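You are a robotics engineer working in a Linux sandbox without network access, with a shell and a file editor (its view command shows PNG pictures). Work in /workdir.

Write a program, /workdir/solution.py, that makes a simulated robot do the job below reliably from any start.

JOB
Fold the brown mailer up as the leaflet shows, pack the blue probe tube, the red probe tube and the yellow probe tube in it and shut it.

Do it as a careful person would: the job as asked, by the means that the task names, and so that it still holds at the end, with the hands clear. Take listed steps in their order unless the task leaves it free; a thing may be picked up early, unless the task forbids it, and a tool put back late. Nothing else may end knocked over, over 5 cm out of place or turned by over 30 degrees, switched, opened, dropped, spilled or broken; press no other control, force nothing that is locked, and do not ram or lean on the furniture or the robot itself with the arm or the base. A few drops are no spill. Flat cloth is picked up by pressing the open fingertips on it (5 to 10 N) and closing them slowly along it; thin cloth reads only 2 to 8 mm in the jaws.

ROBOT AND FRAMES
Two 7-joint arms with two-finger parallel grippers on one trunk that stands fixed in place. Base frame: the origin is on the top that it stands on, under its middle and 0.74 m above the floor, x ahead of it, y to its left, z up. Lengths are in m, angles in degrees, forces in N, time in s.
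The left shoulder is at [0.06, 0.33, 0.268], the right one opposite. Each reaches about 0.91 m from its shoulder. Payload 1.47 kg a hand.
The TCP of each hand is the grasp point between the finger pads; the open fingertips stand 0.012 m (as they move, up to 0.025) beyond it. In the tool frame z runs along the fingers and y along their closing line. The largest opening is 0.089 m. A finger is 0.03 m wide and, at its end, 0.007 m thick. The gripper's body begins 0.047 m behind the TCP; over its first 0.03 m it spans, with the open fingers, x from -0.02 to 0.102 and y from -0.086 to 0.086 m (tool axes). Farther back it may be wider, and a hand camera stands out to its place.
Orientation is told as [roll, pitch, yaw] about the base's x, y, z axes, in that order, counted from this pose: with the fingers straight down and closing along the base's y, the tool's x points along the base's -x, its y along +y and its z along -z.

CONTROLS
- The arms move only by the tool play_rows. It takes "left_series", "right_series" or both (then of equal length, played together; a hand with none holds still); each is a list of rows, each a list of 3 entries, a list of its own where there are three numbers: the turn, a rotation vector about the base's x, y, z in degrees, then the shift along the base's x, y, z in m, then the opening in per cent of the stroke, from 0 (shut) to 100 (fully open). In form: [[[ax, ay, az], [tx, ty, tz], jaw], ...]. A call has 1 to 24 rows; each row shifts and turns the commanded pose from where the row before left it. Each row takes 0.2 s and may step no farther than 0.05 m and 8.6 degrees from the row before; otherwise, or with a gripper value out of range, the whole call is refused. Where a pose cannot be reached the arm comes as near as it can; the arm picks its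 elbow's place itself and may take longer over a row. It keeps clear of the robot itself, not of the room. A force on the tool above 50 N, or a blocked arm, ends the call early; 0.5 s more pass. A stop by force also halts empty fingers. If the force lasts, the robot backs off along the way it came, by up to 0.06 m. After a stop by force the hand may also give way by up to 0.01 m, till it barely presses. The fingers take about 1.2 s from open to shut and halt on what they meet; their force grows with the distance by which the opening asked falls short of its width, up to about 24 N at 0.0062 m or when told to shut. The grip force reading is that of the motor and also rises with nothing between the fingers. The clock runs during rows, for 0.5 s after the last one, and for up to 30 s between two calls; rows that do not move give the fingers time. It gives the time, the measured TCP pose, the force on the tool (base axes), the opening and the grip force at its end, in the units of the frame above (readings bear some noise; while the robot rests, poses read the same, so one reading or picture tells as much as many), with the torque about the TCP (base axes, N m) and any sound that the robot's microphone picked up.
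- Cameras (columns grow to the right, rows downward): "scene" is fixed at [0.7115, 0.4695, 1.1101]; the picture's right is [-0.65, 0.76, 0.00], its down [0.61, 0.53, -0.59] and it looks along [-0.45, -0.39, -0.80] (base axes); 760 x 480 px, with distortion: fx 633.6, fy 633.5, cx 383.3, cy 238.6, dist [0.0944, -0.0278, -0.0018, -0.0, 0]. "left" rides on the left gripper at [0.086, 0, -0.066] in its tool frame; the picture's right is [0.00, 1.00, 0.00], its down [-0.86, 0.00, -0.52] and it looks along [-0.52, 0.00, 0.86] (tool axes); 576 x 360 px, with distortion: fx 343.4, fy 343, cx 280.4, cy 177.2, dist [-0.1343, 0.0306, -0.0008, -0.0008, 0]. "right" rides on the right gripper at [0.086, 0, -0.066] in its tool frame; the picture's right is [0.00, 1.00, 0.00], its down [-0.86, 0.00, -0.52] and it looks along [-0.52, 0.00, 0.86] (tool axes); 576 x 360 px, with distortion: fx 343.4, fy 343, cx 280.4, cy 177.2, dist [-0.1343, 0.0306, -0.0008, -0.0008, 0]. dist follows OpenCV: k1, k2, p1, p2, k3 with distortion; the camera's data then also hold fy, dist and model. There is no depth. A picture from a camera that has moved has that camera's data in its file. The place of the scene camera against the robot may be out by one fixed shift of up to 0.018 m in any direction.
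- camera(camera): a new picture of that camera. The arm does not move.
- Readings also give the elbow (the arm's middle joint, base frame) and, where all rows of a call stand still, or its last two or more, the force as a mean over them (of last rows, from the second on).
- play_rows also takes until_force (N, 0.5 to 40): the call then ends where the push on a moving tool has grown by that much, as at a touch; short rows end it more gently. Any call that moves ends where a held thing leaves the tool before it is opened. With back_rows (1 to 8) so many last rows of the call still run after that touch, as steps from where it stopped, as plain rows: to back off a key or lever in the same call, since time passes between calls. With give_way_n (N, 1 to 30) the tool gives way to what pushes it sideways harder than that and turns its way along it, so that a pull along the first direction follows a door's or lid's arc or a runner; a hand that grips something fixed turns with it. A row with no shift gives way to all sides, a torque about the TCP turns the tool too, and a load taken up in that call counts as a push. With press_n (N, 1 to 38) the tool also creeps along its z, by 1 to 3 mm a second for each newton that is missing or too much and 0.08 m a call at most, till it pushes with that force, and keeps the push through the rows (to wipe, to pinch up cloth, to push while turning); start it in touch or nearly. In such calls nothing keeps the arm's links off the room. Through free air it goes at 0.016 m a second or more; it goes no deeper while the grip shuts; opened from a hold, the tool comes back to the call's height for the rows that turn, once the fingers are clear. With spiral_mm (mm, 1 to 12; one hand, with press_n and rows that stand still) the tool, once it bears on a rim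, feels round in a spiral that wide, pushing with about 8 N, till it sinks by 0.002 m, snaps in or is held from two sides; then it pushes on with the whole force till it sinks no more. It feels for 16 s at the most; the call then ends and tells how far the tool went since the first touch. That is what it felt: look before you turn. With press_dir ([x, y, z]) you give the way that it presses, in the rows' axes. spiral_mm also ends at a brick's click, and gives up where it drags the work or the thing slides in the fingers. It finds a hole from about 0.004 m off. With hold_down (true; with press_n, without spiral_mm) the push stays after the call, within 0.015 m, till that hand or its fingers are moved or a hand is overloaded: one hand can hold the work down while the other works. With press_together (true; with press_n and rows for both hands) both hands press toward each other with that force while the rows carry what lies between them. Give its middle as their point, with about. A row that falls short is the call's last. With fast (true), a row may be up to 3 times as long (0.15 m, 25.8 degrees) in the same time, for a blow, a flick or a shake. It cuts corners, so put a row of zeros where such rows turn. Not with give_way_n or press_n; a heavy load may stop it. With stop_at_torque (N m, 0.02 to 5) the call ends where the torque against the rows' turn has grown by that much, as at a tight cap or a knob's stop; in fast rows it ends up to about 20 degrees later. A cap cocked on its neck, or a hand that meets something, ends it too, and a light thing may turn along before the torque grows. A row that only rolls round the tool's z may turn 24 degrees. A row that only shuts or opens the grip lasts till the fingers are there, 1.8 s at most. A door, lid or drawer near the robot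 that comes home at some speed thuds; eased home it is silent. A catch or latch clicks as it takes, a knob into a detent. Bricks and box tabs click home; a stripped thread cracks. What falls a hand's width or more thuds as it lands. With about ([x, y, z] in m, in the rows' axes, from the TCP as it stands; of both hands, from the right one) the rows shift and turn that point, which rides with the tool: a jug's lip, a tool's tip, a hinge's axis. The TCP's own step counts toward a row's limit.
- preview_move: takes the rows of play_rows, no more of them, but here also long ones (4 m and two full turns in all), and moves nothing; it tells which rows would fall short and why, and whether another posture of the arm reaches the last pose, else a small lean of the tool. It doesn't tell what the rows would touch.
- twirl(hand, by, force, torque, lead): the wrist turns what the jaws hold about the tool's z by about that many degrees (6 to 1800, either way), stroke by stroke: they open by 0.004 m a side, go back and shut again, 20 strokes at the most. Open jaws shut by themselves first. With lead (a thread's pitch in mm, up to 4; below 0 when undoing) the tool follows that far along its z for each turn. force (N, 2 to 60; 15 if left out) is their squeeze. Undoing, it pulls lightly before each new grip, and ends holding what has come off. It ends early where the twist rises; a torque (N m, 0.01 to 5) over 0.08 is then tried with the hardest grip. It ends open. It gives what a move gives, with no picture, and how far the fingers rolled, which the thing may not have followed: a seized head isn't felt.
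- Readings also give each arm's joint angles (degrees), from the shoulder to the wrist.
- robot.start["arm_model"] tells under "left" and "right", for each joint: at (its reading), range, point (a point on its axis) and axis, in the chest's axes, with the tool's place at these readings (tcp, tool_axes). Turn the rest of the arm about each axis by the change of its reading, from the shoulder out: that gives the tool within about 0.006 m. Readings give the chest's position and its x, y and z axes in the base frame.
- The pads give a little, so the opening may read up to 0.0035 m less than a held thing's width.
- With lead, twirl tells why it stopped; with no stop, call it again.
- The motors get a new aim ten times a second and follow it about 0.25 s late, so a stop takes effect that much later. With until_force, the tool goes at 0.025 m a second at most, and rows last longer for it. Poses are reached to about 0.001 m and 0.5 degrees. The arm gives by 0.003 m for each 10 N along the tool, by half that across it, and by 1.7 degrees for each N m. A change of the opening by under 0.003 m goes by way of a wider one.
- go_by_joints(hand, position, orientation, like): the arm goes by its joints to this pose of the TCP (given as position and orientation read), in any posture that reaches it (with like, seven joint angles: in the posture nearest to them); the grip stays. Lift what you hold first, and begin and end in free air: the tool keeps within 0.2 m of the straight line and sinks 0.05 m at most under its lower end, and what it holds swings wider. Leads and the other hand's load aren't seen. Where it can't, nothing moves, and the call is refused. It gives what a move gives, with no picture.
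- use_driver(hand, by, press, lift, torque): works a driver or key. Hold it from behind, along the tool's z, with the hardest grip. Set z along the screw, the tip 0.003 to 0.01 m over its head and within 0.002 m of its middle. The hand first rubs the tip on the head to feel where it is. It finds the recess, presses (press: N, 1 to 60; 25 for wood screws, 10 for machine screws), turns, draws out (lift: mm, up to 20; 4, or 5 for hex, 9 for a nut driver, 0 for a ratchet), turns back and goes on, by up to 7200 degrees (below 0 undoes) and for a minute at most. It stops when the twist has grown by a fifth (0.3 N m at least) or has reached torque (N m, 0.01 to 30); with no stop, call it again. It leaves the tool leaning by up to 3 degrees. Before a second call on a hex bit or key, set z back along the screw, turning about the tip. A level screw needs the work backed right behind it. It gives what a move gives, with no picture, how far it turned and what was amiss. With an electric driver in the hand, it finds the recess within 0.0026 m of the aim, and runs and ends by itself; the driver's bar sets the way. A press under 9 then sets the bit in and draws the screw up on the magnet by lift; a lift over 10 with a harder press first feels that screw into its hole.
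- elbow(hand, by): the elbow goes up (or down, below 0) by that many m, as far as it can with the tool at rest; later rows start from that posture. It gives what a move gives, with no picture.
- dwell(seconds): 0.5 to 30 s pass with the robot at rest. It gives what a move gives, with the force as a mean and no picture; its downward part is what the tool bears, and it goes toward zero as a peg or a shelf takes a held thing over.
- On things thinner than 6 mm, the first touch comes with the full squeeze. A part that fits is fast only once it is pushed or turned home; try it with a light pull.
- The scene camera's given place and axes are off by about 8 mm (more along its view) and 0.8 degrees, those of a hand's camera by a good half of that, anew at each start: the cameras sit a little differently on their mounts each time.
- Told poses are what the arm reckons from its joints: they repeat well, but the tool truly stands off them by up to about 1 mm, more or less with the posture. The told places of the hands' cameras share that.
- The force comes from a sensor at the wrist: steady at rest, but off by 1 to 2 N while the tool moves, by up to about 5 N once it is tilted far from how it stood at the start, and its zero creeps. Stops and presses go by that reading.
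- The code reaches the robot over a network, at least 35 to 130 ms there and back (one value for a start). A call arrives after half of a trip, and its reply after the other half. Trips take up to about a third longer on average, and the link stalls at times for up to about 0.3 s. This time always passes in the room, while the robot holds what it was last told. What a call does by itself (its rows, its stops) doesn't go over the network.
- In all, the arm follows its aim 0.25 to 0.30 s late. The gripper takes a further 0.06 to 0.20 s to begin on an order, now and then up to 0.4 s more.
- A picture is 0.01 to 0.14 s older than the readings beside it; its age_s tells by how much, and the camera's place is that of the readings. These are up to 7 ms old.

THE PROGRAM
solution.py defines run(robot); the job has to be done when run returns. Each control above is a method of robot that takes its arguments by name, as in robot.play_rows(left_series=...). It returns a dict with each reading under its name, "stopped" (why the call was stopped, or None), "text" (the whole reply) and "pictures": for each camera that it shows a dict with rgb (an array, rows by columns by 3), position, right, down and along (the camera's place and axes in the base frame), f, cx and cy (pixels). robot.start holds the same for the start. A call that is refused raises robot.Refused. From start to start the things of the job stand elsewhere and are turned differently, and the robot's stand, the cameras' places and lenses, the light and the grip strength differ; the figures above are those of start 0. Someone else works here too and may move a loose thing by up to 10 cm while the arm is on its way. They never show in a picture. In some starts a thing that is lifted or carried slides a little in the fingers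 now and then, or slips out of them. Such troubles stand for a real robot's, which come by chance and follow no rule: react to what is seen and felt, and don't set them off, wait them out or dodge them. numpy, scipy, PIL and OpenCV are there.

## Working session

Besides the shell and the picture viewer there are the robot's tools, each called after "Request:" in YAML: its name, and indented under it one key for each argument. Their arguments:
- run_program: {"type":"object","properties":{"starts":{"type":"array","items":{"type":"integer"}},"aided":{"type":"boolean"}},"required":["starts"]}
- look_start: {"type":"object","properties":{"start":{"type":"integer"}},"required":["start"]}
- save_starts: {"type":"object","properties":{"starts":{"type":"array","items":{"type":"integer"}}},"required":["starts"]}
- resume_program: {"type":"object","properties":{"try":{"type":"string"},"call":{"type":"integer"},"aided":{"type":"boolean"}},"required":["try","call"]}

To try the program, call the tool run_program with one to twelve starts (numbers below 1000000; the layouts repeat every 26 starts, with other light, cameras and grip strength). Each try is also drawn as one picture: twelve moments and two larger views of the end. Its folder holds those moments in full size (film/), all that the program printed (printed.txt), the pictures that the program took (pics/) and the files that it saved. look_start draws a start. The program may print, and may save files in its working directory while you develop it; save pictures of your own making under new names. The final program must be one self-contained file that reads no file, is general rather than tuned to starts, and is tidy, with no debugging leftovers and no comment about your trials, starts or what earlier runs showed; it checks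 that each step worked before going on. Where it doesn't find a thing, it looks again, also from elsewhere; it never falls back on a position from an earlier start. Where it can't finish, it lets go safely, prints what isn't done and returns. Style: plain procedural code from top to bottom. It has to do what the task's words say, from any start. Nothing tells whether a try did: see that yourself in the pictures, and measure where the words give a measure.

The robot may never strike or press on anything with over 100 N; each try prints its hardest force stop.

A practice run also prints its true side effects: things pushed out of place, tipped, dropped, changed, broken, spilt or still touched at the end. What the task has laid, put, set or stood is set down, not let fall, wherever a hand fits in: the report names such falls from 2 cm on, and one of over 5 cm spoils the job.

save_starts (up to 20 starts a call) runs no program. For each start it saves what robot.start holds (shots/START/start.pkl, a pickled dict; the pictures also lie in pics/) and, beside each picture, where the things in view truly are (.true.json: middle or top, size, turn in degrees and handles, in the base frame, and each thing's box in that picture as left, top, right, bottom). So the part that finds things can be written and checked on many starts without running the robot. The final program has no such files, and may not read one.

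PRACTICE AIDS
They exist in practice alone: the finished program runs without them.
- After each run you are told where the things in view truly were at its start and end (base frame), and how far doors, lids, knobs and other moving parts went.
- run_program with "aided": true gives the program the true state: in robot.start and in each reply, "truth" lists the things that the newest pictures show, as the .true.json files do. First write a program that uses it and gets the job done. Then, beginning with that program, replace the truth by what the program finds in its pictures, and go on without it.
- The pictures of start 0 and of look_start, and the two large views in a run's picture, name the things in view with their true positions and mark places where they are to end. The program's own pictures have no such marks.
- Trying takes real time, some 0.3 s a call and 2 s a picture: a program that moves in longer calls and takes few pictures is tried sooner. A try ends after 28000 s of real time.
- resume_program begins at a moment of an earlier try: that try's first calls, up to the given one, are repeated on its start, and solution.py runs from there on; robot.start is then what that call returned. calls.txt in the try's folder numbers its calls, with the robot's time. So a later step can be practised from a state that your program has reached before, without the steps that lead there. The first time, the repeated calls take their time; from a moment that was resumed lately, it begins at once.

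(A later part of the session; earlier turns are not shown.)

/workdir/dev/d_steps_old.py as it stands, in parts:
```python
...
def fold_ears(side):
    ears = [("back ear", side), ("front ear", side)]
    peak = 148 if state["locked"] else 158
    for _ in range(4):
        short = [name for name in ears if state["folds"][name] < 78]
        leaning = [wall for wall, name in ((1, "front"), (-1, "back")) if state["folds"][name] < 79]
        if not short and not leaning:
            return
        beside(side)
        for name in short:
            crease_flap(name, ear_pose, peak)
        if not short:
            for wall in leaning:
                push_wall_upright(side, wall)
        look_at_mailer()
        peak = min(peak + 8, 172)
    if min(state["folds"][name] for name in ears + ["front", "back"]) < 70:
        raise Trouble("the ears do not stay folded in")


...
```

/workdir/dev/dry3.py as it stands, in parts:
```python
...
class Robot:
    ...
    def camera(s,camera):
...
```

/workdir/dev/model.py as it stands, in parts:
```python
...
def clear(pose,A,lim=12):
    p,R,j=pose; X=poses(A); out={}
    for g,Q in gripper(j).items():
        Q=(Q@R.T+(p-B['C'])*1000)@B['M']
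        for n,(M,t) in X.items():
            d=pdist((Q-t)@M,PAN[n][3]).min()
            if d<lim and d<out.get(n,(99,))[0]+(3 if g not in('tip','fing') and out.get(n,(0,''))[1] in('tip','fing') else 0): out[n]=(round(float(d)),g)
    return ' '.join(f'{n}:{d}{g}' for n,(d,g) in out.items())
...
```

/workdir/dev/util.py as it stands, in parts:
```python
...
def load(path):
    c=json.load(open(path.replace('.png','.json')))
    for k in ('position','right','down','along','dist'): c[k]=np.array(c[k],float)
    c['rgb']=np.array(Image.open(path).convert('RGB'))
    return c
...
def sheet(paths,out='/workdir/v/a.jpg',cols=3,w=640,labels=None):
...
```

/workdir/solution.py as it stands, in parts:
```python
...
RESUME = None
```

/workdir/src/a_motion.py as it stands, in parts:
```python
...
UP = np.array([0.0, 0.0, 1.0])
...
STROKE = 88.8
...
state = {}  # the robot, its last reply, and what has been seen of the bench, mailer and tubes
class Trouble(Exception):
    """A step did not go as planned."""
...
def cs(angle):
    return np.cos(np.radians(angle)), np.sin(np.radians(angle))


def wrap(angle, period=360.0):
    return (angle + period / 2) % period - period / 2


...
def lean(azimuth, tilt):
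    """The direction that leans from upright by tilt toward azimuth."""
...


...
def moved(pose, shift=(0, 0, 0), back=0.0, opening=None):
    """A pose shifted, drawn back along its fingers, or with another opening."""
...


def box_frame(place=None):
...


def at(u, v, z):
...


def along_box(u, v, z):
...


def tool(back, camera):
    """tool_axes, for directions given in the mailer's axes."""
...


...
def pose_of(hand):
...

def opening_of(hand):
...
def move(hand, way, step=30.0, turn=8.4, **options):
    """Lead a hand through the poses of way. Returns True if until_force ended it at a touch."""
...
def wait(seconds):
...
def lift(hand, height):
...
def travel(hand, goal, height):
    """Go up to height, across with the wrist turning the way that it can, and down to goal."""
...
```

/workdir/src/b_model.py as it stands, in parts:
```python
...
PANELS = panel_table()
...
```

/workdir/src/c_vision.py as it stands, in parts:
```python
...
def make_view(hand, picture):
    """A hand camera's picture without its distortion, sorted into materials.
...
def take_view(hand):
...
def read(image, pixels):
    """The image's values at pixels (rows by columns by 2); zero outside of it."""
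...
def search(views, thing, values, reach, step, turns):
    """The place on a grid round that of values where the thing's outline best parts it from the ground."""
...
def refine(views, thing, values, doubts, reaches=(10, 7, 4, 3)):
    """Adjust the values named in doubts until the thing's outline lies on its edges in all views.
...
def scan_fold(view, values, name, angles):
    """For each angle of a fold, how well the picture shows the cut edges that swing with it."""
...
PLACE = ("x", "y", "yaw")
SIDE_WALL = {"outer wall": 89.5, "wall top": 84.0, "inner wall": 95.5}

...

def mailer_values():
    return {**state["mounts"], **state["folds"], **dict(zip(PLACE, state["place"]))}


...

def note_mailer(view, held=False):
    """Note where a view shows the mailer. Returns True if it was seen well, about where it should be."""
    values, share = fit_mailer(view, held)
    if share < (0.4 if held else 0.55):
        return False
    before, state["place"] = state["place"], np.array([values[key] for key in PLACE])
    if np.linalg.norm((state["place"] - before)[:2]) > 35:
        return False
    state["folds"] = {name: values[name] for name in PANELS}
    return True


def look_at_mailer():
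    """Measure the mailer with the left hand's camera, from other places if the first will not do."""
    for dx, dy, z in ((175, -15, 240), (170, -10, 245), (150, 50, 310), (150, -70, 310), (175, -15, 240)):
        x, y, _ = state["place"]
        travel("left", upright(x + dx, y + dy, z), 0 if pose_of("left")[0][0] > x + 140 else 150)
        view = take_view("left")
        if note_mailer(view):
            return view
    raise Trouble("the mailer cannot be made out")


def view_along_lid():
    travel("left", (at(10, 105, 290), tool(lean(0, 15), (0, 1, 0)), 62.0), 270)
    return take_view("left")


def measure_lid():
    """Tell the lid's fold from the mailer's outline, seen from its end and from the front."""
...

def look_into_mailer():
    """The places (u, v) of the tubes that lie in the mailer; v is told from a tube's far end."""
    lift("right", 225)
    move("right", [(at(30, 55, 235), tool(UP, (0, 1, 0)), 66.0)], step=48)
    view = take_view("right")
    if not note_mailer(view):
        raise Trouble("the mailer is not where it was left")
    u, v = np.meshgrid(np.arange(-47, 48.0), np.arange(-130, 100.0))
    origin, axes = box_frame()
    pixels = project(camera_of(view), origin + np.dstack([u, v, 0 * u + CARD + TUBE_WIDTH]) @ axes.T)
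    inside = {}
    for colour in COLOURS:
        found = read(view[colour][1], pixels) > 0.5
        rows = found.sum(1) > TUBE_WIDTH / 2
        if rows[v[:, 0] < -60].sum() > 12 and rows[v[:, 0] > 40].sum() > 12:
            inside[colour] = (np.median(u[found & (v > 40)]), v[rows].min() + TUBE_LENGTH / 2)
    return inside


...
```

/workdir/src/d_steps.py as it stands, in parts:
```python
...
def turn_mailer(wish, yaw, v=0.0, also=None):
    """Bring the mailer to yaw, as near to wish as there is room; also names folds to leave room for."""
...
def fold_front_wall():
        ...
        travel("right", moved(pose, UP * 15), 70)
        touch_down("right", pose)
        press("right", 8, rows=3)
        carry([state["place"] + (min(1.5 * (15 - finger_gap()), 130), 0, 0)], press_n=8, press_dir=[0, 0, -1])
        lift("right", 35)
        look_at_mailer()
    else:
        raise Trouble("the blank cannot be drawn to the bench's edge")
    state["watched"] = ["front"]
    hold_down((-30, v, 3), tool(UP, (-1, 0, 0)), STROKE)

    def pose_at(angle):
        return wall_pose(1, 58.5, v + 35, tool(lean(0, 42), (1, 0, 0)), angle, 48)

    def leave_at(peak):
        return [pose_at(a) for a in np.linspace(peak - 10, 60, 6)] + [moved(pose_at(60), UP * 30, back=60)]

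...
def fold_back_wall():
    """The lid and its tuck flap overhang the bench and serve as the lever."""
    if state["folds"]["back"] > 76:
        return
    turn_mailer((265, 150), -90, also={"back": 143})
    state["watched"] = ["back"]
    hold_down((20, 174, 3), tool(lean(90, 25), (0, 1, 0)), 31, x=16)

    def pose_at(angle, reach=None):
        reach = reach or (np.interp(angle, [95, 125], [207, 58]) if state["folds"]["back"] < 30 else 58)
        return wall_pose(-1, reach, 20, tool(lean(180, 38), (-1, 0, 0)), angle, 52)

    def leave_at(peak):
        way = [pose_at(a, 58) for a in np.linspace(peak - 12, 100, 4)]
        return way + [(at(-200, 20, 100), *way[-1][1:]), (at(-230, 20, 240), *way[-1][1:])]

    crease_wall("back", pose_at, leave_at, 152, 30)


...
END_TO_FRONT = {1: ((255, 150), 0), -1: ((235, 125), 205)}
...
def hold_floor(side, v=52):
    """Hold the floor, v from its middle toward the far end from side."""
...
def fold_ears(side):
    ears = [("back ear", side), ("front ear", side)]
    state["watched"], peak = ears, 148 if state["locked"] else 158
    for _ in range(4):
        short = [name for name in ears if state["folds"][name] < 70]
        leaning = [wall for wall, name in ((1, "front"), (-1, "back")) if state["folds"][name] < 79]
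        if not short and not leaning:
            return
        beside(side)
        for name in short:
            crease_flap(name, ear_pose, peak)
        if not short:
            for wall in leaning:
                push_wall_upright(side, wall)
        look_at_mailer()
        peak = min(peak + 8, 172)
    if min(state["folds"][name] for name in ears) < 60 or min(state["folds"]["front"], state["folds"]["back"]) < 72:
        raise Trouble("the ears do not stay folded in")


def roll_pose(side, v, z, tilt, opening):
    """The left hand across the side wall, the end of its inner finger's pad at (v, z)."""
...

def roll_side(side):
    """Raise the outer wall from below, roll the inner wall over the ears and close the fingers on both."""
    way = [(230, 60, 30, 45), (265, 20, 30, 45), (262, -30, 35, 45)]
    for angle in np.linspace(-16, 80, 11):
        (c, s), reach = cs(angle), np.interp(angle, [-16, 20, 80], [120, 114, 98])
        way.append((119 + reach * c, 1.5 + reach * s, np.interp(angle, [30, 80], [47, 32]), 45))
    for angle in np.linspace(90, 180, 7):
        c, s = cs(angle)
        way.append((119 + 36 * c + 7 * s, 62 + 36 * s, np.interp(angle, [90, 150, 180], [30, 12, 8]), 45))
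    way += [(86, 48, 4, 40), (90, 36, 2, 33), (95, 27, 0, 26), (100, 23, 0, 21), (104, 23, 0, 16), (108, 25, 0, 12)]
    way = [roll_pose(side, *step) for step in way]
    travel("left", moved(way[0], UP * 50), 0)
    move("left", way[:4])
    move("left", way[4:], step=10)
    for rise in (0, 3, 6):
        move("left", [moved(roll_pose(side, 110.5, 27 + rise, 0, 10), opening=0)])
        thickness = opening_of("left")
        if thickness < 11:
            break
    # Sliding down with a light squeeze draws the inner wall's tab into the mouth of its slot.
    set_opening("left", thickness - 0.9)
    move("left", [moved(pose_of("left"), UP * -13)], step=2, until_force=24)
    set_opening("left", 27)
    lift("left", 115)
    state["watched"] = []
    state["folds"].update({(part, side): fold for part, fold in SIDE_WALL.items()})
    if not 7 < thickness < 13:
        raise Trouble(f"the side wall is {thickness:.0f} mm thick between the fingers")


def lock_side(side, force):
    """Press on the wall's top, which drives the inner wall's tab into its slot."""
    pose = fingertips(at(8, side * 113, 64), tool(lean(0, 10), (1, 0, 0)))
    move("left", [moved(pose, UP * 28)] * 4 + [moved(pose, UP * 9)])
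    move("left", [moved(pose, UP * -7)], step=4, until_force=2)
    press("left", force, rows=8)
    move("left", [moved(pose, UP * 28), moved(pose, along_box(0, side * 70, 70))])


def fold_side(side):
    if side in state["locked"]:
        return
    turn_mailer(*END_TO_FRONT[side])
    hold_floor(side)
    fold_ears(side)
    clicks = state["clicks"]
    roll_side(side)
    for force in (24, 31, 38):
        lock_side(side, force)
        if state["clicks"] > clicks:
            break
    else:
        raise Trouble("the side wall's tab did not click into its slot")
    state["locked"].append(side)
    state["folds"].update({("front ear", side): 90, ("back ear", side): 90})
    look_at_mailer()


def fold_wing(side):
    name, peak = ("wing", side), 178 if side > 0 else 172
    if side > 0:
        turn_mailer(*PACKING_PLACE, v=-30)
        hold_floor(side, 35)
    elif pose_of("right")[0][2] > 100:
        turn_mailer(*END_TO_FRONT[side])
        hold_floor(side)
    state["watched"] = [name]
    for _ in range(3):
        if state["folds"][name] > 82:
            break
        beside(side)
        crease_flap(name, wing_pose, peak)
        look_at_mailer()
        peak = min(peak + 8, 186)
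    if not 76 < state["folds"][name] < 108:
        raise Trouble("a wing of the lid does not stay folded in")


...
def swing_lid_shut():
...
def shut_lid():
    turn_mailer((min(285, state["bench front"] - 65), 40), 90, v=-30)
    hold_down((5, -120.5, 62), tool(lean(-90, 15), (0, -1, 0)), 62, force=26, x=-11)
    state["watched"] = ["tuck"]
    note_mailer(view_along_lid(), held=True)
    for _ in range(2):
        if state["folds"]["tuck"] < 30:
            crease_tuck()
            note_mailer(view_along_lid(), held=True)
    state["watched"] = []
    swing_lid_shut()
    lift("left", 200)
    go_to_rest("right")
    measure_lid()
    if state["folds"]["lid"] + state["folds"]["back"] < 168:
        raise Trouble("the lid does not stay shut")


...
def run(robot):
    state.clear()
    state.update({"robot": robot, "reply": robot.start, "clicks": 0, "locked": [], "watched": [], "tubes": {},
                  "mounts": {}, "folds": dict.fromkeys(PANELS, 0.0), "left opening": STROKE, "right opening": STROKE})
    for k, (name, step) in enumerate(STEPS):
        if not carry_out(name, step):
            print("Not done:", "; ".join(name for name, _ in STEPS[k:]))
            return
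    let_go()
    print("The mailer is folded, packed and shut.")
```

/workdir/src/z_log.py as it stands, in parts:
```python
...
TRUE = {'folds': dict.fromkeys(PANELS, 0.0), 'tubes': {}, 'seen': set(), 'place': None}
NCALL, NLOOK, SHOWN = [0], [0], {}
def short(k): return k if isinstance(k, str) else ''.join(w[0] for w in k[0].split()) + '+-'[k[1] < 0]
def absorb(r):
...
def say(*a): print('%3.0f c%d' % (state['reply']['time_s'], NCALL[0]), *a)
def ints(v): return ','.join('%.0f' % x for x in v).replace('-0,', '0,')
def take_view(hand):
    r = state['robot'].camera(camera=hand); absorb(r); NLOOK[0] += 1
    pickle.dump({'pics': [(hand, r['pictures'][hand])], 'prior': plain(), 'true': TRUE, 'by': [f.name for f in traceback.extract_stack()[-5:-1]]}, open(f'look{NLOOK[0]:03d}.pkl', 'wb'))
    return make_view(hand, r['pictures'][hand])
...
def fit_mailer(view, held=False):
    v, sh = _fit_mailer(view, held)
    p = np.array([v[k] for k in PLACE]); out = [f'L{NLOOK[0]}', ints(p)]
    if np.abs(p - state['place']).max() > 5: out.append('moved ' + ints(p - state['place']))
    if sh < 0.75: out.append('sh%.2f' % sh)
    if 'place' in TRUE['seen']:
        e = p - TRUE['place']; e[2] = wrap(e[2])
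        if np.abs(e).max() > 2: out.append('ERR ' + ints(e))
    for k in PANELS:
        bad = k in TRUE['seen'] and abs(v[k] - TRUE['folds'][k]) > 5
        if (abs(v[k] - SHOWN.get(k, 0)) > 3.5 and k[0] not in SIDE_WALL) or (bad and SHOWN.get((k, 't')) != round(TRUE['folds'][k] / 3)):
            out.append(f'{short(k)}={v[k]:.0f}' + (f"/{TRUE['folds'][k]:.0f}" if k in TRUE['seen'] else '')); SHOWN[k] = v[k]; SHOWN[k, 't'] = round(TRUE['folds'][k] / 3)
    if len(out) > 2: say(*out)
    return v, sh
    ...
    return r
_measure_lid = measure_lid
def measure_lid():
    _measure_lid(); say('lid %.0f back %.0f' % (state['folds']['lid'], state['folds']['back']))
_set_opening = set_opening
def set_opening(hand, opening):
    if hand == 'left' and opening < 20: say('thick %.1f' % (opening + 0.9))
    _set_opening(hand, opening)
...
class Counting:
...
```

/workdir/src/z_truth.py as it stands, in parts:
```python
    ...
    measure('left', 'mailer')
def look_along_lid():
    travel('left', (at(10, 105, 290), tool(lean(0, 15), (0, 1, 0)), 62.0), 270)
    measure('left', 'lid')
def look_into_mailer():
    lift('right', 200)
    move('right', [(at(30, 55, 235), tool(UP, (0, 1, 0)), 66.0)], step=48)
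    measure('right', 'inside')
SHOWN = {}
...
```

```bash
cd /workdir; cat dev/xlib.py; cat dev/x4.py; cat runs/051_start19/printed.txt | cut -c1-200 | head -40
```

```text
LAST = 99; RESUME = None
def xinit(robot, locked=(), tubes=True, **op):
    state.clear()
    state.update({"robot": Counting(robot), "reply": robot.start, "clicks": 0, "locked": list(locked), "tubes": {},
                  "folds": dict.fromkeys(PANELS, 0.0), 'bench front': 348, 'bench left': 421})
    for h in ('left', 'right'): state[h + ' opening'] = op.get(h, robot.start[h + '_opening'] * 1000)
    picture('scene'); picture('left'); picture('right')
    state['place'] = TRUE['place'].copy(); state['folds'].update(TRUE['folds'])
    if tubes: state['tubes'] = {k: v[:3].copy() for k, v in TRUE['tubes'].items()}
XS = {}
def xs(tag='', cam='left', hand='left'):
    picture(cam); r = state['reply']
    d = []
    for k, v in TRUE['folds'].items():
        if abs(v - XS.get(k, 0)) > 0.9: XS[k] = v; d.append(f'{short(k)}={v:.0f}')
    o, M = box_frame()
    say(tag, *d, 'F', *np.round(np.array(r[hand + '_contact_force']) @ M).astype(int), 'o %.1f' % opening_of(hand), 'tcp', *np.round((pose_of(hand)[0] - o) @ M, 1), '|', *np.round(TRUE['place'] - state['place']).astype(int))
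def xsteps(first):
    state['first'] = first; state['robot'] = state['robot'].r
    run_steps([("finding the mailer and the tubes", survey),
             ("folding the front wall", fold_front_wall),
             ("folding the back wall", fold_back_wall),
             ("folding the first side", lambda: fold_side(1)),
             ("folding the second side", lambda: fold_side(-1)),
             ("folding the first wing", lambda: fold_wing(-1)),
             ("folding the second wing", lambda: fold_wing(1)),
             ("packing the tubes", pack_tubes),
             ("shutting the lid", shut_lid)])
def run(robot):
    xinit(robot, left=0, right=0); side = 1
    state['place'] = np.array([254., 150, 2]); xs()
    set_opening('left', 9.3); xs('eased'); print(state['reply']['left_gripper_force'])
    print(move("left", [moved(pose_of('left'), UP * -13)], step=2, until_force=26)); xs('slid')
    set_opening('left', 27); xs('open')
    lift('left', 115); xs('up')
 213 c4  front=81 back=82 lid=1 fe+=90 ow+=90 wt+=69 iw+=111 F -1 3 -4 o 9.2 tcp 12.3 115.7 50.9 | 0 1 0
 215 c6 eased iw+=109 F 0 0 0 o 10.0 tcp 12.3 115.5 50.4 | 0 1 0
3.6
False
 217 c8 slid wt+=74 iw+=106 F 0 2 3 o 9.6 tcp 13.0 116.1 40.1 | 0 1 0
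 219 c10 open F 0 0 0 o 27.6 tcp 12.0 115.2 38.1 | 0 1 0
 220 c12 up w+=4 F 0 0 0 o 27.6 tcp 12.5 115.0 115.4 | 0 1 0
```

```bash
cd /workdir; sed -i "s/'prior': plain(), 'true': TRUE, 'by'/'prior': plain(), 'call': NCALL[0], 'true': TRUE, 'by'/" src/z_log.py
cat > dev/ylib.py <<'EOF'

LAST = 99; RESUME = None
def yinit(robot, **op):
    d = pickle.loads(PRIOR); state.clear(); state.update(d['prior']); TRUE.update(d['true'])
    state.update({"robot": Counting(robot), "reply": robot.start}); SHOWN.update(state['folds']); XS.update(TRUE['folds'])
    for h, o in op.items(): state[h + ' opening'] = o
XS = {}
def xs(tag='', cams=('left',), hand='left'):
    for c in cams: absorb(state['robot'].camera(camera=c))
    r = state['reply']; d = []
    for k, v in TRUE['folds'].items():
        if abs(v - XS.get(k, 0)) > 0.6: XS[k] = v; d.append(f'{short(k)}={v:.1f}')
    o, M = box_frame(); e = TRUE['place'] - state['place']; e[2] = wrap(e[2])
    say(tag, *d, 'F', ints(np.array(r[hand + '_contact_force']) @ M), 'o %.1f' % opening_of(hand), 'tcp', *np.round((pose_of(hand)[0] - o) @ M, 1), '|', ints(np.r_[(np.r_[e[:2], 0] @ M)[:2], e[2]]))
def trace(cams=('left',)):
    global call
    inner = call
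    def call(control, **a):
        r = inner(control, **a)
        if TRACE: xs(traceback.extract_stack()[-3].name[:9], cams)
        return r
TRACE = []
EOF
cat > y.sh <<'EOF'
#!/bin/bash
# y.sh experiment run look
cd /workdir; cat src/a_motion.py src/b_model.py src/c_vision.py src/d_steps.py src/z_log.py dev/ylib.py dev/$1.py > solution.py
python3 -c "
import pickle
d=pickle.load(open('runs/$2/look%03d.pkl'%$3,'rb')); d.pop('pics'); print('camera call',d.get('call'))
open('solution.py','a').write('\nPRIOR = %r\n'%pickle.dumps(d))"
python3 -m py_compile solution.py
EOF
chmod +x y.sh; cat > dev/y1.py <<'EOF'
def run(robot):
    yinit(robot); look_at_mailer(); trace(('scene', 'left')); TRACE.append(1); side = -1
    roll_side(side)
    for force in (24, 38):
        lock_side(side, force)
EOF
./y.sh y1 052_start37 20
```

```text
camera call None
```

Request:
resume_program:
  try: "052_start37"
  call: 145
  aided: true

```text
start 37: the program ran to its end; ended at 377 s after 59 calls; force stops 0; side effects: mailer is still touched; picture: runs/053_start37/film.png
truly, at the start (base frame, m): brown mailer middle [0.188, 0.224, 0.002], turned 100.0 degrees; blue probe tube middle [0.164, -0.038, 0.009], turned 166.0 degrees; brown mailer inside top [0.184, 0.223, 0.003], turned 100.0 degrees; red probe tube middle [0.144, -0.133, 0.009], turned 169.0 degrees; yellow probe tube middle [0.135, -0.239, 0.009], turned 169.0 degrees; brown mailer right front ear middle [0.24, 0.372, 0.002], turned to -0.0 degrees (shut 90.0, open 0.0); brown mailer left inner wall middle [0.224, 0.013, 0.002], turned to 0.0 degrees (shut 90.0, open 0.0); brown mailer left front ear middle [0.287, 0.102, 0.002], turned to -0.0 degrees (shut 90.0, open 0.0); brown mailer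 left wall top middle [0.219, 0.044, 0.002], turned to -0.0 degrees (shut 90.0, open 0.0); brown mailer front wall middle [0.265, 0.237, 0.002], turned to 0.0 degrees (shut 90.0, open 0.0); brown mailer left outer wall middle [0.213, 0.077, 0.002], turned to -0.0 degrees (shut 90.0, open 0.0); brown mailer right wall top middle [0.157, 0.403, 0.002], turned to -0.0 degrees (shut 90.0, open 0.0); brown mailer right outer wall middle [0.162, 0.37, 0.002], turned to -0.0 degrees (shut 90.0, open 0.0); brown mailer right inner wall middle [0.151, 0.434, 0.002], turned to 0.0 degrees (shut 90.0, open 0.0); brown mailer left back ear middle [0.135, 0.075, 0.002], turned to 0.0 degrees (shut 90.0, open 0.0)
truly, at the end (base frame, m): brown mailer middle [0.233, 0.132, 0.002], turned -155.0 degrees; blue probe tube middle [0.164, -0.038, 0.009], turned 166.0 degrees; brown mailer inside top [0.235, 0.128, 0.003], turned -155.0 degrees; red probe tube middle [0.144, -0.133, 0.009], turned 169.0 degrees; yellow probe tube middle [0.135, -0.239, 0.009], turned 169.0 degrees; brown mailer right inner wall middle [0.132, 0.083, 0.033], turned to 98.2 degrees (shut 90.0, open 0.0); brown mailer right front ear middle [0.116, 0.108, 0.03], turned to 89.4 degrees (shut 90.0, open 0.0); brown mailer right outer wall middle [0.125, 0.08, 0.031], turned to 89.5 degrees (shut 90.0, open 0.0); brown mailer front wall middle [0.212, 0.177, 0.031], turned to 87.8 degrees (shut 90.0, open 0.0); brown mailer back wall middle [0.256, 0.084, 0.031], turned to 82.6 degrees (shut 90.0, open 0.0); brown mailer left lid wing middle [0.377, 0.131, 0.107], turned to 0.1 degrees (shut 90.0, open 0.0); brown mailer left wall top middle [0.338, 0.182, 0.061], turned to 88.5 degrees (shut 90.0, open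 0.0); brown mailer lid middle [0.26, 0.076, 0.107], turned to 0.9 degrees (shut 90.0, open 0.0); brown mailer left outer wall middle [0.341, 0.183, 0.031], turned to 89.5 degrees (shut 90.0, open 0.0); brown mailer left front ear middle [0.326, 0.208, 0.03], turned to 89.4 degrees (shut 90.0, open 0.0); brown mailer left inner wall middle [0.335, 0.18, 0.032], turned to 90.8 degrees (shut 90.0, open 0.0)
truly, parts that move: brown mailer right front ear turns from 90 (shut) to 0 (open) degrees: -0 at the start, -10.4 to 163.5 on the way, 89.4 at the end; brown mailer left inner wall turns from 90 (shut) to 0 (open) degrees: 0 at the start, 0 to 110.3 on the way, 90.8 at the end; brown mailer left front ear turns from 90 (shut) to 0 (open) degrees: -0 at the start, -10.4 to 139.1 on the way, 89.4 at the end; brown mailer left wall top turns from 90 (shut) to 0 (open) degrees: -0 at the start, -0 to 89 on the way, 88.5 at the end; brown mailer front wall turns from 90 (shut) to 0 (open) degrees: 0 at the start, 0 to 139.8 on the way, 87.8 at the end; brown mailer left outer wall turns from 90 (shut) to 0 (open) degrees: -0 at the start, -0 to 90.4 on the way, 89.5 at the end; brown mailer right wall top turns from 90 (shut) to 0 (open) degrees: -0 at the start, -0 to 81.1 on the way, 81 at the end; brown mailer right outer wall turns from 90 (shut) to 0 (open) degrees: -0 at the start, -0.2 to 90.4 on the way, 89.5 at the end
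330 c2 L1 234,130,206 fe-=81/80 be-=81
334 c5 travel be+=89.4 be-=80.5 F 0,0,0 o 45.1 tcp 12.5 -260.8 119.5 | 1,0,0
336 c8 travel F 0,0,0 o 45.1 tcp 12.2 -260.5 119.7 | 1,0,0
337 c11 travel F 0,0,0 o 45.1 tcp 12.3 -261.7 118.7 | 1,0,0
339 c14 roll_side F 0,0,1 o 45.1 tcp 13.3 -266.6 -31.8 | 1,0,0
345 c17 roll_side front=87.9 fe-=90.0 be-=90.0 ow-=90.4 wt-=8.5 iw-=7.1 F 0,-1,0 o 45.1 tcp 13.3 -147.1 108.1 | 1,0,0
350 c20 roll_side fe-=89.3 ow-=89.1 wt-=79.1 iw-=89.5 F -1,0,6 o 16.3 tcp 12.1 -113.5 51.7 | 1,0,0
352 c23 roll_side ow-=90.3 wt-=69.8 iw-=110.3 F 0,1,6 o 9.1 tcp 12.4 -115.8 51.7 | 2,0,0
352 c23 thick 9.1
354 c26 set_openi F 1,-2,0 o 9.1 tcp 12.7 -116.0 51.4 | 2,0,0
356 c29 roll_side wt-=76.2 iw-=104.1 F 0,2,6 o 9.6 tcp 12.0 -116.1 38.6 | 2,0,0
358 c32 set_openi iw-=103.1 F 0,0,0 o 27.1 tcp 12.0 -116.1 38.4 | 2,0,0
360 c35 lift F 0,0,-0 o 27.1 tcp 13.9 -115.6 112.8 | 2,0,0
362 c38 lock_side F 0,0,0 o 0.0 tcp 11.5 -113.3 97.2 | 2,0,0
364 c39 heard: click 
364 c41 lock_side ow-=89.6 wt-=80.8 iw-=98.4 F 0,0,0 o 0.0 tcp 12.4 -114.1 89.5 | 2,0,0
366 c44 lock_side wt-=86.0 iw-=93.3 F 8,7,23 o 0.0 tcp 11.6 -113.8 88.3 | 2,0,0
368 c47 lock_side F 0,0,0 o 0.0 tcp 12.8 -182.8 149.0 | 2,0,0
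371 c50 lock_side F 0,0,0 o 0.0 tcp 12.3 -112.0 95.9 | 2,0,0
372 c53 lock_side F 0,0,1 o 0.0 tcp 12.0 -113.0 88.9 | 2,0,0
375 c56 lock_side back=82.5 wt-=89.0 iw-=90.3 F 8,14,38 o 0.0 tcp 11.2 -114.0 87.7 | 2,0,-1
377 c59 lock_side F 0,0,-0 o 0.0 tcp 13.7 -182.5 142.7 | 2,0,-1
```

```bash
cd /workdir; python3 - <<'EOF'
import sys; sys.path.insert(0,'dev')
from util import *
d='runs/052_start37/'
sheet([d+'film/09_367s.png',d+'pics/207_left.png',d+'pics/216_left.png',d+'pics/180_left.png'],cols=2,w=700)
EOF
cat dev/x1.py dev/x2.py dev/x3.py | cut -c1-200; cat runs/049_start19/printed.txt runs/050_start19/printed.txt | cut -c1-150
```

```text
def run(robot):
    xinit(robot, left=45, right=0); side = 1
    state['place'] = np.array([253., 151, 2])
    way = []
    for angle in np.linspace(-16, 80, 11):
        (c, s), reach = cs(angle), np.interp(angle, [-16, 20, 80], [120, 114, 98])
        way.append((119 + reach * c, 1.5 + reach * s, np.interp(angle, [30, 80], [47, 32]), 45))
    for angle in np.linspace(90, 180, 7):
        c, s = cs(angle)
        way.append((119 + 36 * c + 7 * s, 62 + 36 * s, np.interp(angle, [90, 150, 180], [30, 12, 8]), 45))
    way += [(86, 48, 4, 40), (90, 36, 2, 33), (95, 28, 0, 26), (100, 27, 0, 21), (104, 27, 0, 16), (108, 28, 0, 12)]
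    move('left', [roll_pose(side, *w) for w in way[1:]], step=10); xs()
    clamp = moved(roll_pose(side, 110.5, 27, 0, 10), opening=6)
    move("left", [clamp]); xs('shut'); print(state['reply']['left_gripper_force'])
    move('left', [moved(clamp, UP * -14)], step=2); xs('down')
    set_opening('left', 27); xs('open')
    lift('left', 115); xs('up')
    lock_side(side, 14); xs('pressed')
def run(robot):
    xinit(robot, left=27, right=0); side = 1
    state['place'] = np.array([253., 151, 2]); xs()
    pose = fingertips(at(8, side * 113, 64), tool(lean(0, 10), (1, 0, 0)))
    move("left", [moved(pose, UP * 28)] * 4 + [moved(pose, UP * 9)]); xs()
    print(move("left", [moved(pose, UP * -7)], step=4, until_force=2)); xs()
    for f in (14, 14, 20, 28):
        press("left", f, rows=8); xs(f)
    move("left", [moved(pose, UP * 28), moved(pose, along_box(0, side * 70, 70))]); xs()
def run(robot):
    xinit(robot, left=0, right=0, locked=[1]); NCALL[0] += 128
    state['folds'].update({('front ear', 1): 90, ('back ear', 1): 90, ('outer wall', 1): 90, ('wall top', 1): 84, ('inner wall', 1): 96})
    look_at_mailer()
    xsteps(4)
 208 c4  front=81 back=82 lid=1 fe+=90 ow+=89 wt+=82 iw+=85 F -1 -2 7 o 17.3 tcp 13.7 112.8 54.5 | 0 0 0
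 209 c6 shut fe+=89 wt+=78 iw+=92 F -1 -7 16 o 15.6 tcp 13.8 114.2 54.6 | 0 0 0
27.9
True
 211 c8 slid wt+=73 iw+=100 F 0 2 0 o 13.7 tcp 13.2 115.1 54.5 | 0 1 0
 212 c10 open wt+=72 iw+=91 F 0 -1 1 o 26.8 tcp 12.8 115.9 54.6 | 0 1 0
 213 c12 up fe+=88 ow+=50 wt+=44 iw+=52 w+=4 F 0 0 0 o 26.8 tcp 12.1 115.1 114.5 | 0 1 0
 220 c17 pressed ow+=42 F 0 0 0 o 0.0 tcp 10.2 178.3 147.1 | 1 0 0
 210 c5  front=81 back=82 lid=1 fe+=89 ow+=88 wt+=78 iw+=76 w+=4 F 0 1 0 o 26.8 tcp 12.0 108.8 52.5 | 0 0 0
 212 c7  wt+=74 iw+=98 F -1 0 0 o 14.9 tcp 13.1 114.0 49.7 | 0 0 0
 213 c9 shut ow+=90 wt+=69 iw+=111 F 0 3 -4 o 9.2 tcp 12.4 116.1 50.8 | 0 1 0
19.3
 215 c11 eased F 0 1 0 o 9.2 tcp 12.3 116.2 50.4 | 0 1 0
18.7
True
 217 c13 slid wt+=73 iw+=107 F -1 1 0 o 9.2 tcp 12.7 116.0 50.0 | 0 1 0
 218 c15 open F 0 0 0 o 27.6 tcp 12.9 115.1 50.0 | 0 1 0
 219 c17 up F 0 1 0 o 27.6 tcp 12.9 114.8 115.2 | 0 1 0
 224 c20 heard: click
 226 c22 pressed wt+=81 F 0 0 0 o 0.0 tcp 11.2 182.3 149.0 | 1 0 0
```

View /workdir/v/a.jpg

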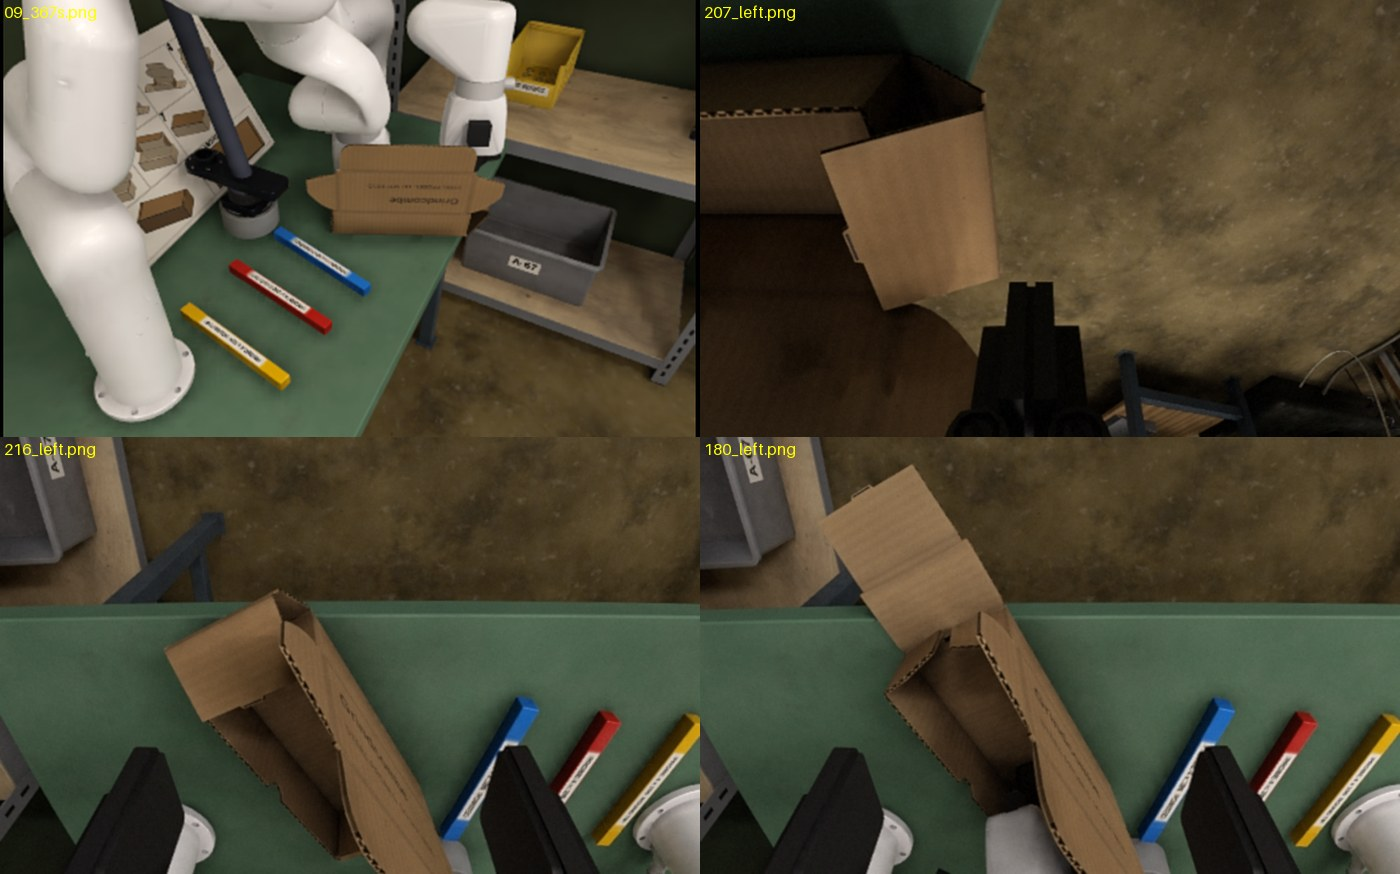

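```bash
cd /workdir; python3 - <<'EOF'
def edit(path):
    global s,P
    P=path; s=open(path).read()
def rep(a,b,n=1):
    global s
    assert s.count(a)==n,(a,s.count(a)); s=s.replace(a,b); open(P,'w').write(s)
def between(a,b,new):
    global s
    i=s.index(a); j=s.index(b,i); s=s[:i]+new+s[j:]; open(P,'w').write(s)
edit('src/c_vision.py')
rep('''SIDE_WALL = {"outer wall": 89.5, "wall top": 84.0, "inner wall": 95.5}''','''SIDE_WALL = ("outer wall", "wall top", "inner wall")''')
between('def mailer_values','def note_mailer','''def watch(edges=(), shapes=()):
    """Say what the next looks are to find out: folds to tell from their cut edges, or shapes to choose from."""
    state["edges"], state["shapes"] = list(edges), list(shapes) or [{}]


def fit_mailer(view, held=False):
    """The mailer's place and folds in a view, and the share of its outline that bears them out."""
    fits = []
    for rank, shape in enumerate(state["shapes"]):
        values = {**state["mounts"], **state["folds"], **shape, **dict(zip(PLACE, state["place"]))}
        doubts = {name: 2.5 for name in PANELS if values[name] > 20 and name[0] not in SIDE_WALL}
        doubts.update({"lid": 1.0, "tuck": 1.0, **dict.fromkeys(shape, 4.0)})
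        doubts.update(zip(PLACE, (0.3, 0.3, 0.1) if held else (8, 8, 4)))
        starts = [values]
        if not held:
            starts.append(search([view], "mailer", values, 126, 9, np.arange(-40, 41, 4.0)))
            starts = [search([view], "mailer", start, 16, 4, np.arange(-6, 7, 2.0)) for start in starts]
        for far, start in enumerate(starts):
            settled, share = refine([view], "mailer", start, doubts)
            fits.append((share - 0.08 * far - 0.03 * (rank > 0), values, settled, doubts))
    _, values, settled, doubts = max(fits, key=lambda fit: fit[0])
    for name in state["edges"]:
        angles = np.arange(-6, 112, 3.0)
        support = scan_fold(view, settled, name, angles)
        if support.max() > 2:
            settled[name] = values[name] = angles[np.argmax(support)]
    return refine([view], "mailer", {**values, **{key: settled[key] for key in PLACE}}, doubts)


''')
rep('''        view = take_view("left")
        if note_mailer(view):
            return view
''','''        if note_mailer(take_view("left")):
            return
''')
between('def view_along_lid','def look_into_mailer','''def look_along_lid():
    """Measure the lean of the lid and the fold of its tuck flap while the mailer is held down."""
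    travel("left", (at(10, 105, 290), tool(lean(0, 15), (0, 1, 0)), 62.0), 270)
    note_mailer(take_view("left"), held=True)


''')
edit('src/d_steps.py')
rep('state["watched"] = ["front"]','watch(["front"])')
rep('state["watched"] = ["back"]','watch(["back"])')
rep('''    state["watched"], peak = ears, 148 if state["locked"] else 158
''','''    peak = 148 if state["locked"] else 158
    watch(ears)
''')
rep('state["watched"] = [name]','watch([name])')
rep('state["watched"] = ["tuck"]','watch(["tuck"])')
rep('note_mailer(view_along_lid(), held=True)','look_along_lid()',2)
rep('''    state["watched"] = []
    swing_lid_shut()''','''    watch(shapes=[{"lid": lid} for lid in (91, 68, 52, 36, 18, 0)])
    swing_lid_shut()''')
rep('    measure_lid()\n','    look_at_mailer()\n')
rep('''            state["watched"] = []
''','''            watch()
''')
rep('''"watched": [], ''','')
rep('''"right opening": STROKE})
''','''"right opening": STROKE})
    watch()
''')
between('def roll_side','def lock_side','''def way_over_flat_wall():
    """The inner finger raises the outer wall from below and rolls the inner wall over the ears."""
    way = [(230, 60, 30, 45), (265, 20, 30, 45), (262, -30, 35, 45)]
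    for angle in np.linspace(-16, 80, 11):
        (c, s), reach = cs(angle), np.interp(angle, [-16, 20, 80], [120, 114, 98])
        way.append((119 + reach * c, 1.5 + reach * s, np.interp(angle, [30, 80], [47, 32]), 45))
    for angle in np.linspace(90, 180, 7):
        c, s = cs(angle)
        way.append((119 + 36 * c + 7 * s, 62 + 36 * s, np.interp(angle, [90, 150, 180], [30, 12, 8]), 45))
    return way


def way_over_sprung_wall():
    """The outer finger raises a wall that has sprung open, while the inner one passes over it."""
    outer_finger = [(215, 60, 50, 88), (205, 30, 50, 88), (195, 14, 50, 88), (170, 14, 50, 88), (150, 24, 48, 88),
                    (135, 36, 45, 85), (123, 45, 40, 80), (123, 47, 22, 58), (124, 46, 8, 43)]
    return [(v - opening * cs(tilt)[0], z + opening * cs(tilt)[1], tilt, opening) for v, z, tilt, opening in outer_finger]


def roll_side(side):
    """Roll the side wall over the ears and close the fingers on both of its layers."""
    way = way_over_sprung_wall() if state["folds"]["inner wall", side] > 30 else way_over_flat_wall()
    way += [(86, 48, 4, 40), (90, 36, 2, 33), (95, 27, 0, 26), (100, 23, 0, 21), (104, 23, 0, 16), (108, 25, 0, 12)]
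    way = [roll_pose(side, *step) for step in way]
    travel("left", moved(way[0], UP * 50), 0)
    move("left", way[:4])
    move("left", way[4:], step=10)
    for rise in (0, 3, 6):
        move("left", [moved(roll_pose(side, 110.5, 27 + rise, 0, 10), opening=0)])
        thickness = opening_of("left")
        if thickness < 11:
            break
    # Sliding down with a light squeeze draws the inner wall's tab into the mouth of its slot.
    set_opening("left", thickness - EASE[0])
    move("left", [moved(pose_of("left"), UP * -13)], step=2, until_force=24)
    set_opening("left", 27)
    lift("left", 115)
EASE = [0.9]


''')
rep('''    move("left", [moved(pose, UP * 28)] * 4 + [moved(pose, UP * 9)])
''','''    if pose_of("left")[0][2] > 150:
        travel("left", moved(pose, along_box(0, side * 70, 70)), 0)
    move("left", [moved(pose, UP * 28)] * 4 + [moved(pose, UP * 9)])
''')
between('def fold_side','def fold_wing','''def fold_side(side):
    def is_closed():
        return state["folds"]["outer wall", side] > 78 and state["folds"]["inner wall", side] > 82

    turn_mailer(*END_TO_FRONT[side])
    hold_floor(side)
    if state["folds"]["outer wall", side] < 12:
        fold_ears(side)
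    parts = [(part, side) for part in SIDE_WALL]
    watch(shapes=[dict(zip(parts, folds)) for folds in ((89.5, 84, 95.5), (48, 43, 60), (33, 46, 66), (25, 4, 4), (0, 0, 0))])
    for force in (24, 31, 31, 38, 38):
        if not is_closed():
            roll_side(side)
        lock_side(side, force)
        look_at_mailer()
        if is_closed() and state["clicks"] > state["locked"]:
            break
    if not is_closed():
        raise Trouble("the side wall does not stay locked")
    state["locked"] += 1
    state["folds"].update({("front ear", side): 90, ("back ear", side): 90, **state["shapes"][0]})


''')
rep('"locked": [], ','"locked": 0, ')
edit('src/z_log.py')
between('_measure_lid =','_set_opening =','')
rep('''"locked": [], "watched": [], ''','''"locked": 0, "edges": [], "shapes": [{}], ''')
rep("and k[0] not in SIDE_WALL)","and (k[0] not in SIDE_WALL or v['outer wall', k[1]] < 80))")
rep("(opening + 0.9)","opening_of('left')")
edit('dev/ylib.py')
rep('''    for h, o in op.items()''','''    if 'shapes' not in state: watch(state.pop('watched')); state['locked'] = len(state['locked'])
    for h, o in op.items()''')
EOF
cat > dev/v5.py <<'EOF'
from vt import *
def load(run,k):
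    l=pickle.load(open(f'/workdir/runs/{run}/look{k:03d}.pkl','rb')); state.clear(); state.update(l['prior']); return l,make_view(*l['pics'][0])
def show(l,v,sh,keys):
    e=np.array([v[k] for k in PLACE])-l['true']['place']; e[2]=wrap(e[2]); print(np.round(e,1),'%.2f'%sh,*['%.0f/%.0f'%(v[k],l['true']['folds'][k]) for k in keys])
for run,k,side in (('052_start37',21,-1),('052_start37',20,-1),('052_start37',18,1),('052_start37',17,1),('052_start26',20,-1),('052_start45',20,-1),('052_start41',21,-1),('052_start28',19,1)):
    l,view=load(run,k); parts=[(p,side) for p in SIDE_WALL]; t0=time.time()
    watch(shapes=[dict(zip(parts, folds)) for folds in ((89.5, 84, 95.5), (48, 43, 60), (33, 46, 66), (25, 4, 4), (0, 0, 0))])
    show(l,*fit_mailer(view),parts)
print(time.time()-t0)
for run,k in (('052_start26',40),('052_start26',36),('052_start28',45),('052_start28',41),('052_start33',40),('052_start41',40),('052_start45',39),('052_start45',35)):
    l,view=load(run,k); watch(shapes=[{"lid": lid} for lid in (91, 68, 52, 36, 18, 0)]); show(l,*fit_mailer(view),['lid','back'])
EOF
(cd dev; python3 v5.py)
cat > dev/y2.py <<'EOF'
def run(robot):
    yinit(robot); look_at_mailer(); side = -1
    parts = [(part, side) for part in SIDE_WALL]
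    watch(shapes=[dict(zip(parts, folds)) for folds in ((89.5, 84, 95.5), (48, 43, 60), (33, 46, 66), (25, 4, 4), (0, 0, 0))])
    way = way_over_flat_wall() + [(86, 48, 4, 40), (90, 36, 2, 33), (95, 27, 0, 26), (100, 23, 0, 21), (104, 23, 0, 16), (106, 27, 0, 14)]
    way = [roll_pose(side, *step) for step in way]
    travel("left", moved(way[0], UP * 50), 0); move("left", way[:4]); move("left", way[4:], step=10); wait(4)
    set_opening('left', 27); lift('left', 115); lock_side(side, 24); look_at_mailer(); xs('sprung')
    EASE[0] = 1.9; trace(); TRACE.append(1)
    roll_side(side); lock_side(side, 24); look_at_mailer()
EOF
./y.sh y2 052_start37 20
```

```text
[-1.8 -1.6  0.4] 0.96 45/49 43/43 64/64
[ 0.6 -0.4 -0.3] 0.91 2/0 -1/0 -1/0
[ 1.3  0.2 -0.5] 0.88 90/-0 84/2 96/98
[ 1.3  0.3 -0.4] 0.85 -1/-0 0/2 0/0
[ 1.3 -0.2 -0. ] 0.93 89/0 84/-0 96/-0
[ 1.  -1.  -0.5] 0.95 89/0 84/-0 96/-0
[ 0.6 -1.1 -0.3] 0.96 89/0 84/-0 96/-0
[1.5 1.3 0. ] 0.92 89/-0 84/2 96/99
2.046358585357666
[1.4 0.5 0.1] 0.98 91/92 90/91
[ 1.2  1.5 -0.2] 0.97 0/-1 84/82
[1.1 0.4 0.5] 0.98 91/92 90/91
[1.6 0.7 0.3] 0.97 0/-1 82/83
[ 0.1 -0.9  0.2] 0.95 91/92 90/91
[ 0.8 -0.5  0. ] 0.98 91/92 90/91
[ 0.2 -0.1  0.2] 0.96 91/92 90/91
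[ 0.4  0.3 -0. ] 0.97 -0/-1 83/83
camera call None
```

Request:
resume_program:
  try: "052_start37"
  call: 145
  aided: true

```text
start 37: the program ran to its end; ended at 406 s after 55 calls; force stops 0; side effects: mailer is still touched; picture: runs/054_start37/film.png
truly, at the start (base frame, m): brown mailer middle [0.188, 0.224, 0.002], turned 100.0 degrees; blue probe tube middle [0.164, -0.038, 0.009], turned 166.0 degrees; brown mailer inside top [0.184, 0.223, 0.003], turned 100.0 degrees; red probe tube middle [0.144, -0.133, 0.009], turned 169.0 degrees; yellow probe tube middle [0.135, -0.239, 0.009], turned 169.0 degrees; brown mailer right front ear middle [0.24, 0.372, 0.002], turned to -0.0 degrees (shut 90.0, open 0.0); brown mailer left inner wall middle [0.224, 0.013, 0.002], turned to 0.0 degrees (shut 90.0, open 0.0); brown mailer left front ear middle [0.287, 0.102, 0.002], turned to -0.0 degrees (shut 90.0, open 0.0); brown mailer left wall top middle [0.219, 0.044, 0.002], turned to -0.0 degrees (shut 90.0, open 0.0); brown mailer front wall middle [0.265, 0.237, 0.002], turned to 0.0 degrees (shut 90.0, open 0.0); brown mailer left outer wall middle [0.213, 0.077, 0.002], turned to -0.0 degrees (shut 90.0, open 0.0); brown mailer right wall top middle [0.157, 0.403, 0.002], turned to -0.0 degrees (shut 90.0, open 0.0); brown mailer right outer wall middle [0.162, 0.37, 0.002], turned to -0.0 degrees (shut 90.0, open 0.0); brown mailer right inner wall middle [0.151, 0.434, 0.002], turned to 0.0 degrees (shut 90.0, open 0.0); brown mailer left back ear middle [0.135, 0.075, 0.002], turned to 0.0 degrees (shut 90.0, open 0.0)
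truly, at the end (base frame, m): brown mailer middle [0.232, 0.132, 0.002], turned -154.0 degrees; blue probe tube middle [0.164, -0.038, 0.009], turned 166.0 degrees; red probe tube middle [0.144, -0.133, 0.009], turned 169.0 degrees; yellow probe tube middle [0.135, -0.239, 0.009], turned 169.0 degrees; brown mailer right inner wall middle [0.131, 0.083, 0.033], turned to 98.2 degrees (shut 90.0, open 0.0); brown mailer right front ear middle [0.115, 0.108, 0.03], turned to 89.4 degrees (shut 90.0, open 0.0); brown mailer front wall middle [0.21, 0.178, 0.031], turned to 87.5 degrees (shut 90.0, open 0.0); brown mailer right outer wall middle [0.125, 0.08, 0.031], turned to 89.5 degrees (shut 90.0, open 0.0); brown mailer back wall middle [0.255, 0.085, 0.031], turned to 83.2 degrees (shut 90.0, open 0.0); brown mailer lid middle [0.259, 0.077, 0.107], turned to 0.9 degrees (shut 90.0, open 0.0); brown mailer right lid wing middle [0.142, 0.022, 0.107], turned to 3.4 degrees (shut 90.0, open 0.0); brown mailer left lid wing middle [0.375, 0.134, 0.107], turned to 0.1 degrees (shut 90.0, open 0.0); brown mailer tuck flap middle [0.262, 0.071, 0.18], turned to 0.9 degrees (shut 90.0, open 0.0); brown mailer left inner wall middle [0.333, 0.181, 0.032], turned to 89.1 degrees (shut 90.0, open 0.0); brown mailer left wall top middle [0.337, 0.183, 0.061], turned to 90.2 degrees (shut 90.0, open 0.0); brown mailer left outer wall middle [0.34, 0.184, 0.031], turned to 89.5 degrees (shut 90.0, open 0.0)
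truly, parts that move: brown mailer right front ear turns from 90 (shut) to 0 (open) degrees: -0 at the start, -0 to 89.4 on the way, 89.4 at the end; brown mailer left inner wall turns from 90 (shut) to 0 (open) degrees: 0 at the start, 0 to 110.4 on the way, 89.1 at the end; brown mailer left front ear turns from 90 (shut) to 0 (open) degrees: -0 at the start, -0 to 90 on the way, 89.4 at the end; brown mailer left wall top turns from 90 (shut) to 0 (open) degrees: -0 at the start, -0 to 90.4 on the way, 90.2 at the end; brown mailer front wall turns from 90 (shut) to 0 (open) degrees: 0 at the start, 0 to 89.4 on the way, 87.5 at the end; brown mailer left outer wall turns from 90 (shut) to 0 (open) degrees: -0 at the start, -0 to 90.4 on the way, 89.5 at the end; brown mailer right wall top turns from 90 (shut) to 0 (open) degrees: -0 at the start, -0 to 81 on the way, 81 at the end; brown mailer right outer wall turns from 90 (shut) to 0 (open) degrees: -0 at the start, -0 to 89.6 on the way, 89.5 at the end
330 c2 L1 234,130,206 fe-=84/80 be-=84/80
368 c19 L2 232,131,206 ow-=39/41 wt-=38 iw-=58/50
368 c20 sprung front=87.6 back=83.2 be-=80.8 ow-=41.4 iw-=50.2 F 0,0,0 o 88.8 tcp -90.2 -151.8 240.4 | 1,-1,0
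374 c22 travel be+=89.4 wt-=44.6 F 0,0,0 o 88.8 tcp 12.0 -196.4 152.2 | 1,-1,0
375 c24 travel F 0,0,0 o 88.8 tcp 12.0 -196.2 152.2 | 1,-1,0
376 c26 travel F 0,0,0 o 88.8 tcp 12.7 -196.4 151.5 | 1,-1,0
378 c28 roll_side fe-=84.2 ow-=51.6 wt-=46.3 iw-=51.5 F 0,-1,0 o 88.8 tcp 12.7 -150.8 55.1 | 1,-1,0
383 c30 roll_side fe-=89.4 be-=89.4 ow-=89.5 wt-=75.2 iw-=95.2 F 0,0,6 o 15.1 tcp 11.3 -114.1 51.9 | 1,0,0
385 c32 roll_side wt-=69.7 iw-=110.4 F -3,-1,3 o 9.1 tcp 11.7 -116.3 51.9 | 1,0,0
385 c32 thick 9.1
386 c34 set_openi F 0,-1,0 o 9.1 tcp 11.8 -116.3 51.9 | 1,0,0
389 c35 heard: click 
389 c36 roll_side wt-=80.9 iw-=99.5 F 1,5,20 o 9.6 tcp 11.0 -116.8 45.6 | 1,0,0
390 c38 set_openi wt-=79.8 F 0,0,0 o 26.4 tcp 11.3 -116.7 45.1 | 1,0,0
392 c40 lift F 0,0,0 o 26.4 tcp 14.0 -115.4 106.9 | 1,0,0
394 c42 lock_side F 0,0,0 o 0.0 tcp 12.8 -113.2 96.2 | 1,0,0
395 c44 lock_side F 1,0,1 o 0.0 tcp 11.7 -113.8 89.5 | 1,0,0
398 c46 lock_side wt-=90.4 iw-=88.9 F 6,8,25 o 0.0 tcp 11.3 -113.7 87.8 | 1,0,0
400 c48 lock_side F 0,0,0 o 0.0 tcp 12.9 -182.9 147.8 | 1,0,0
403 c50 travel F 1,0,0 o 88.3 tcp -89.3 -150.3 240.5 | 1,0,0
405 c52 travel F 0,0,-0 o 88.3 tcp -89.4 -150.1 240.6 | 1,0,0
406 c54 travel F 0,0,0 o 88.3 tcp -89.7 -151.3 239.3 | 1,0,0
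406 c55 L3 234,132,206 wt-=84/90 iw-=96/89
```

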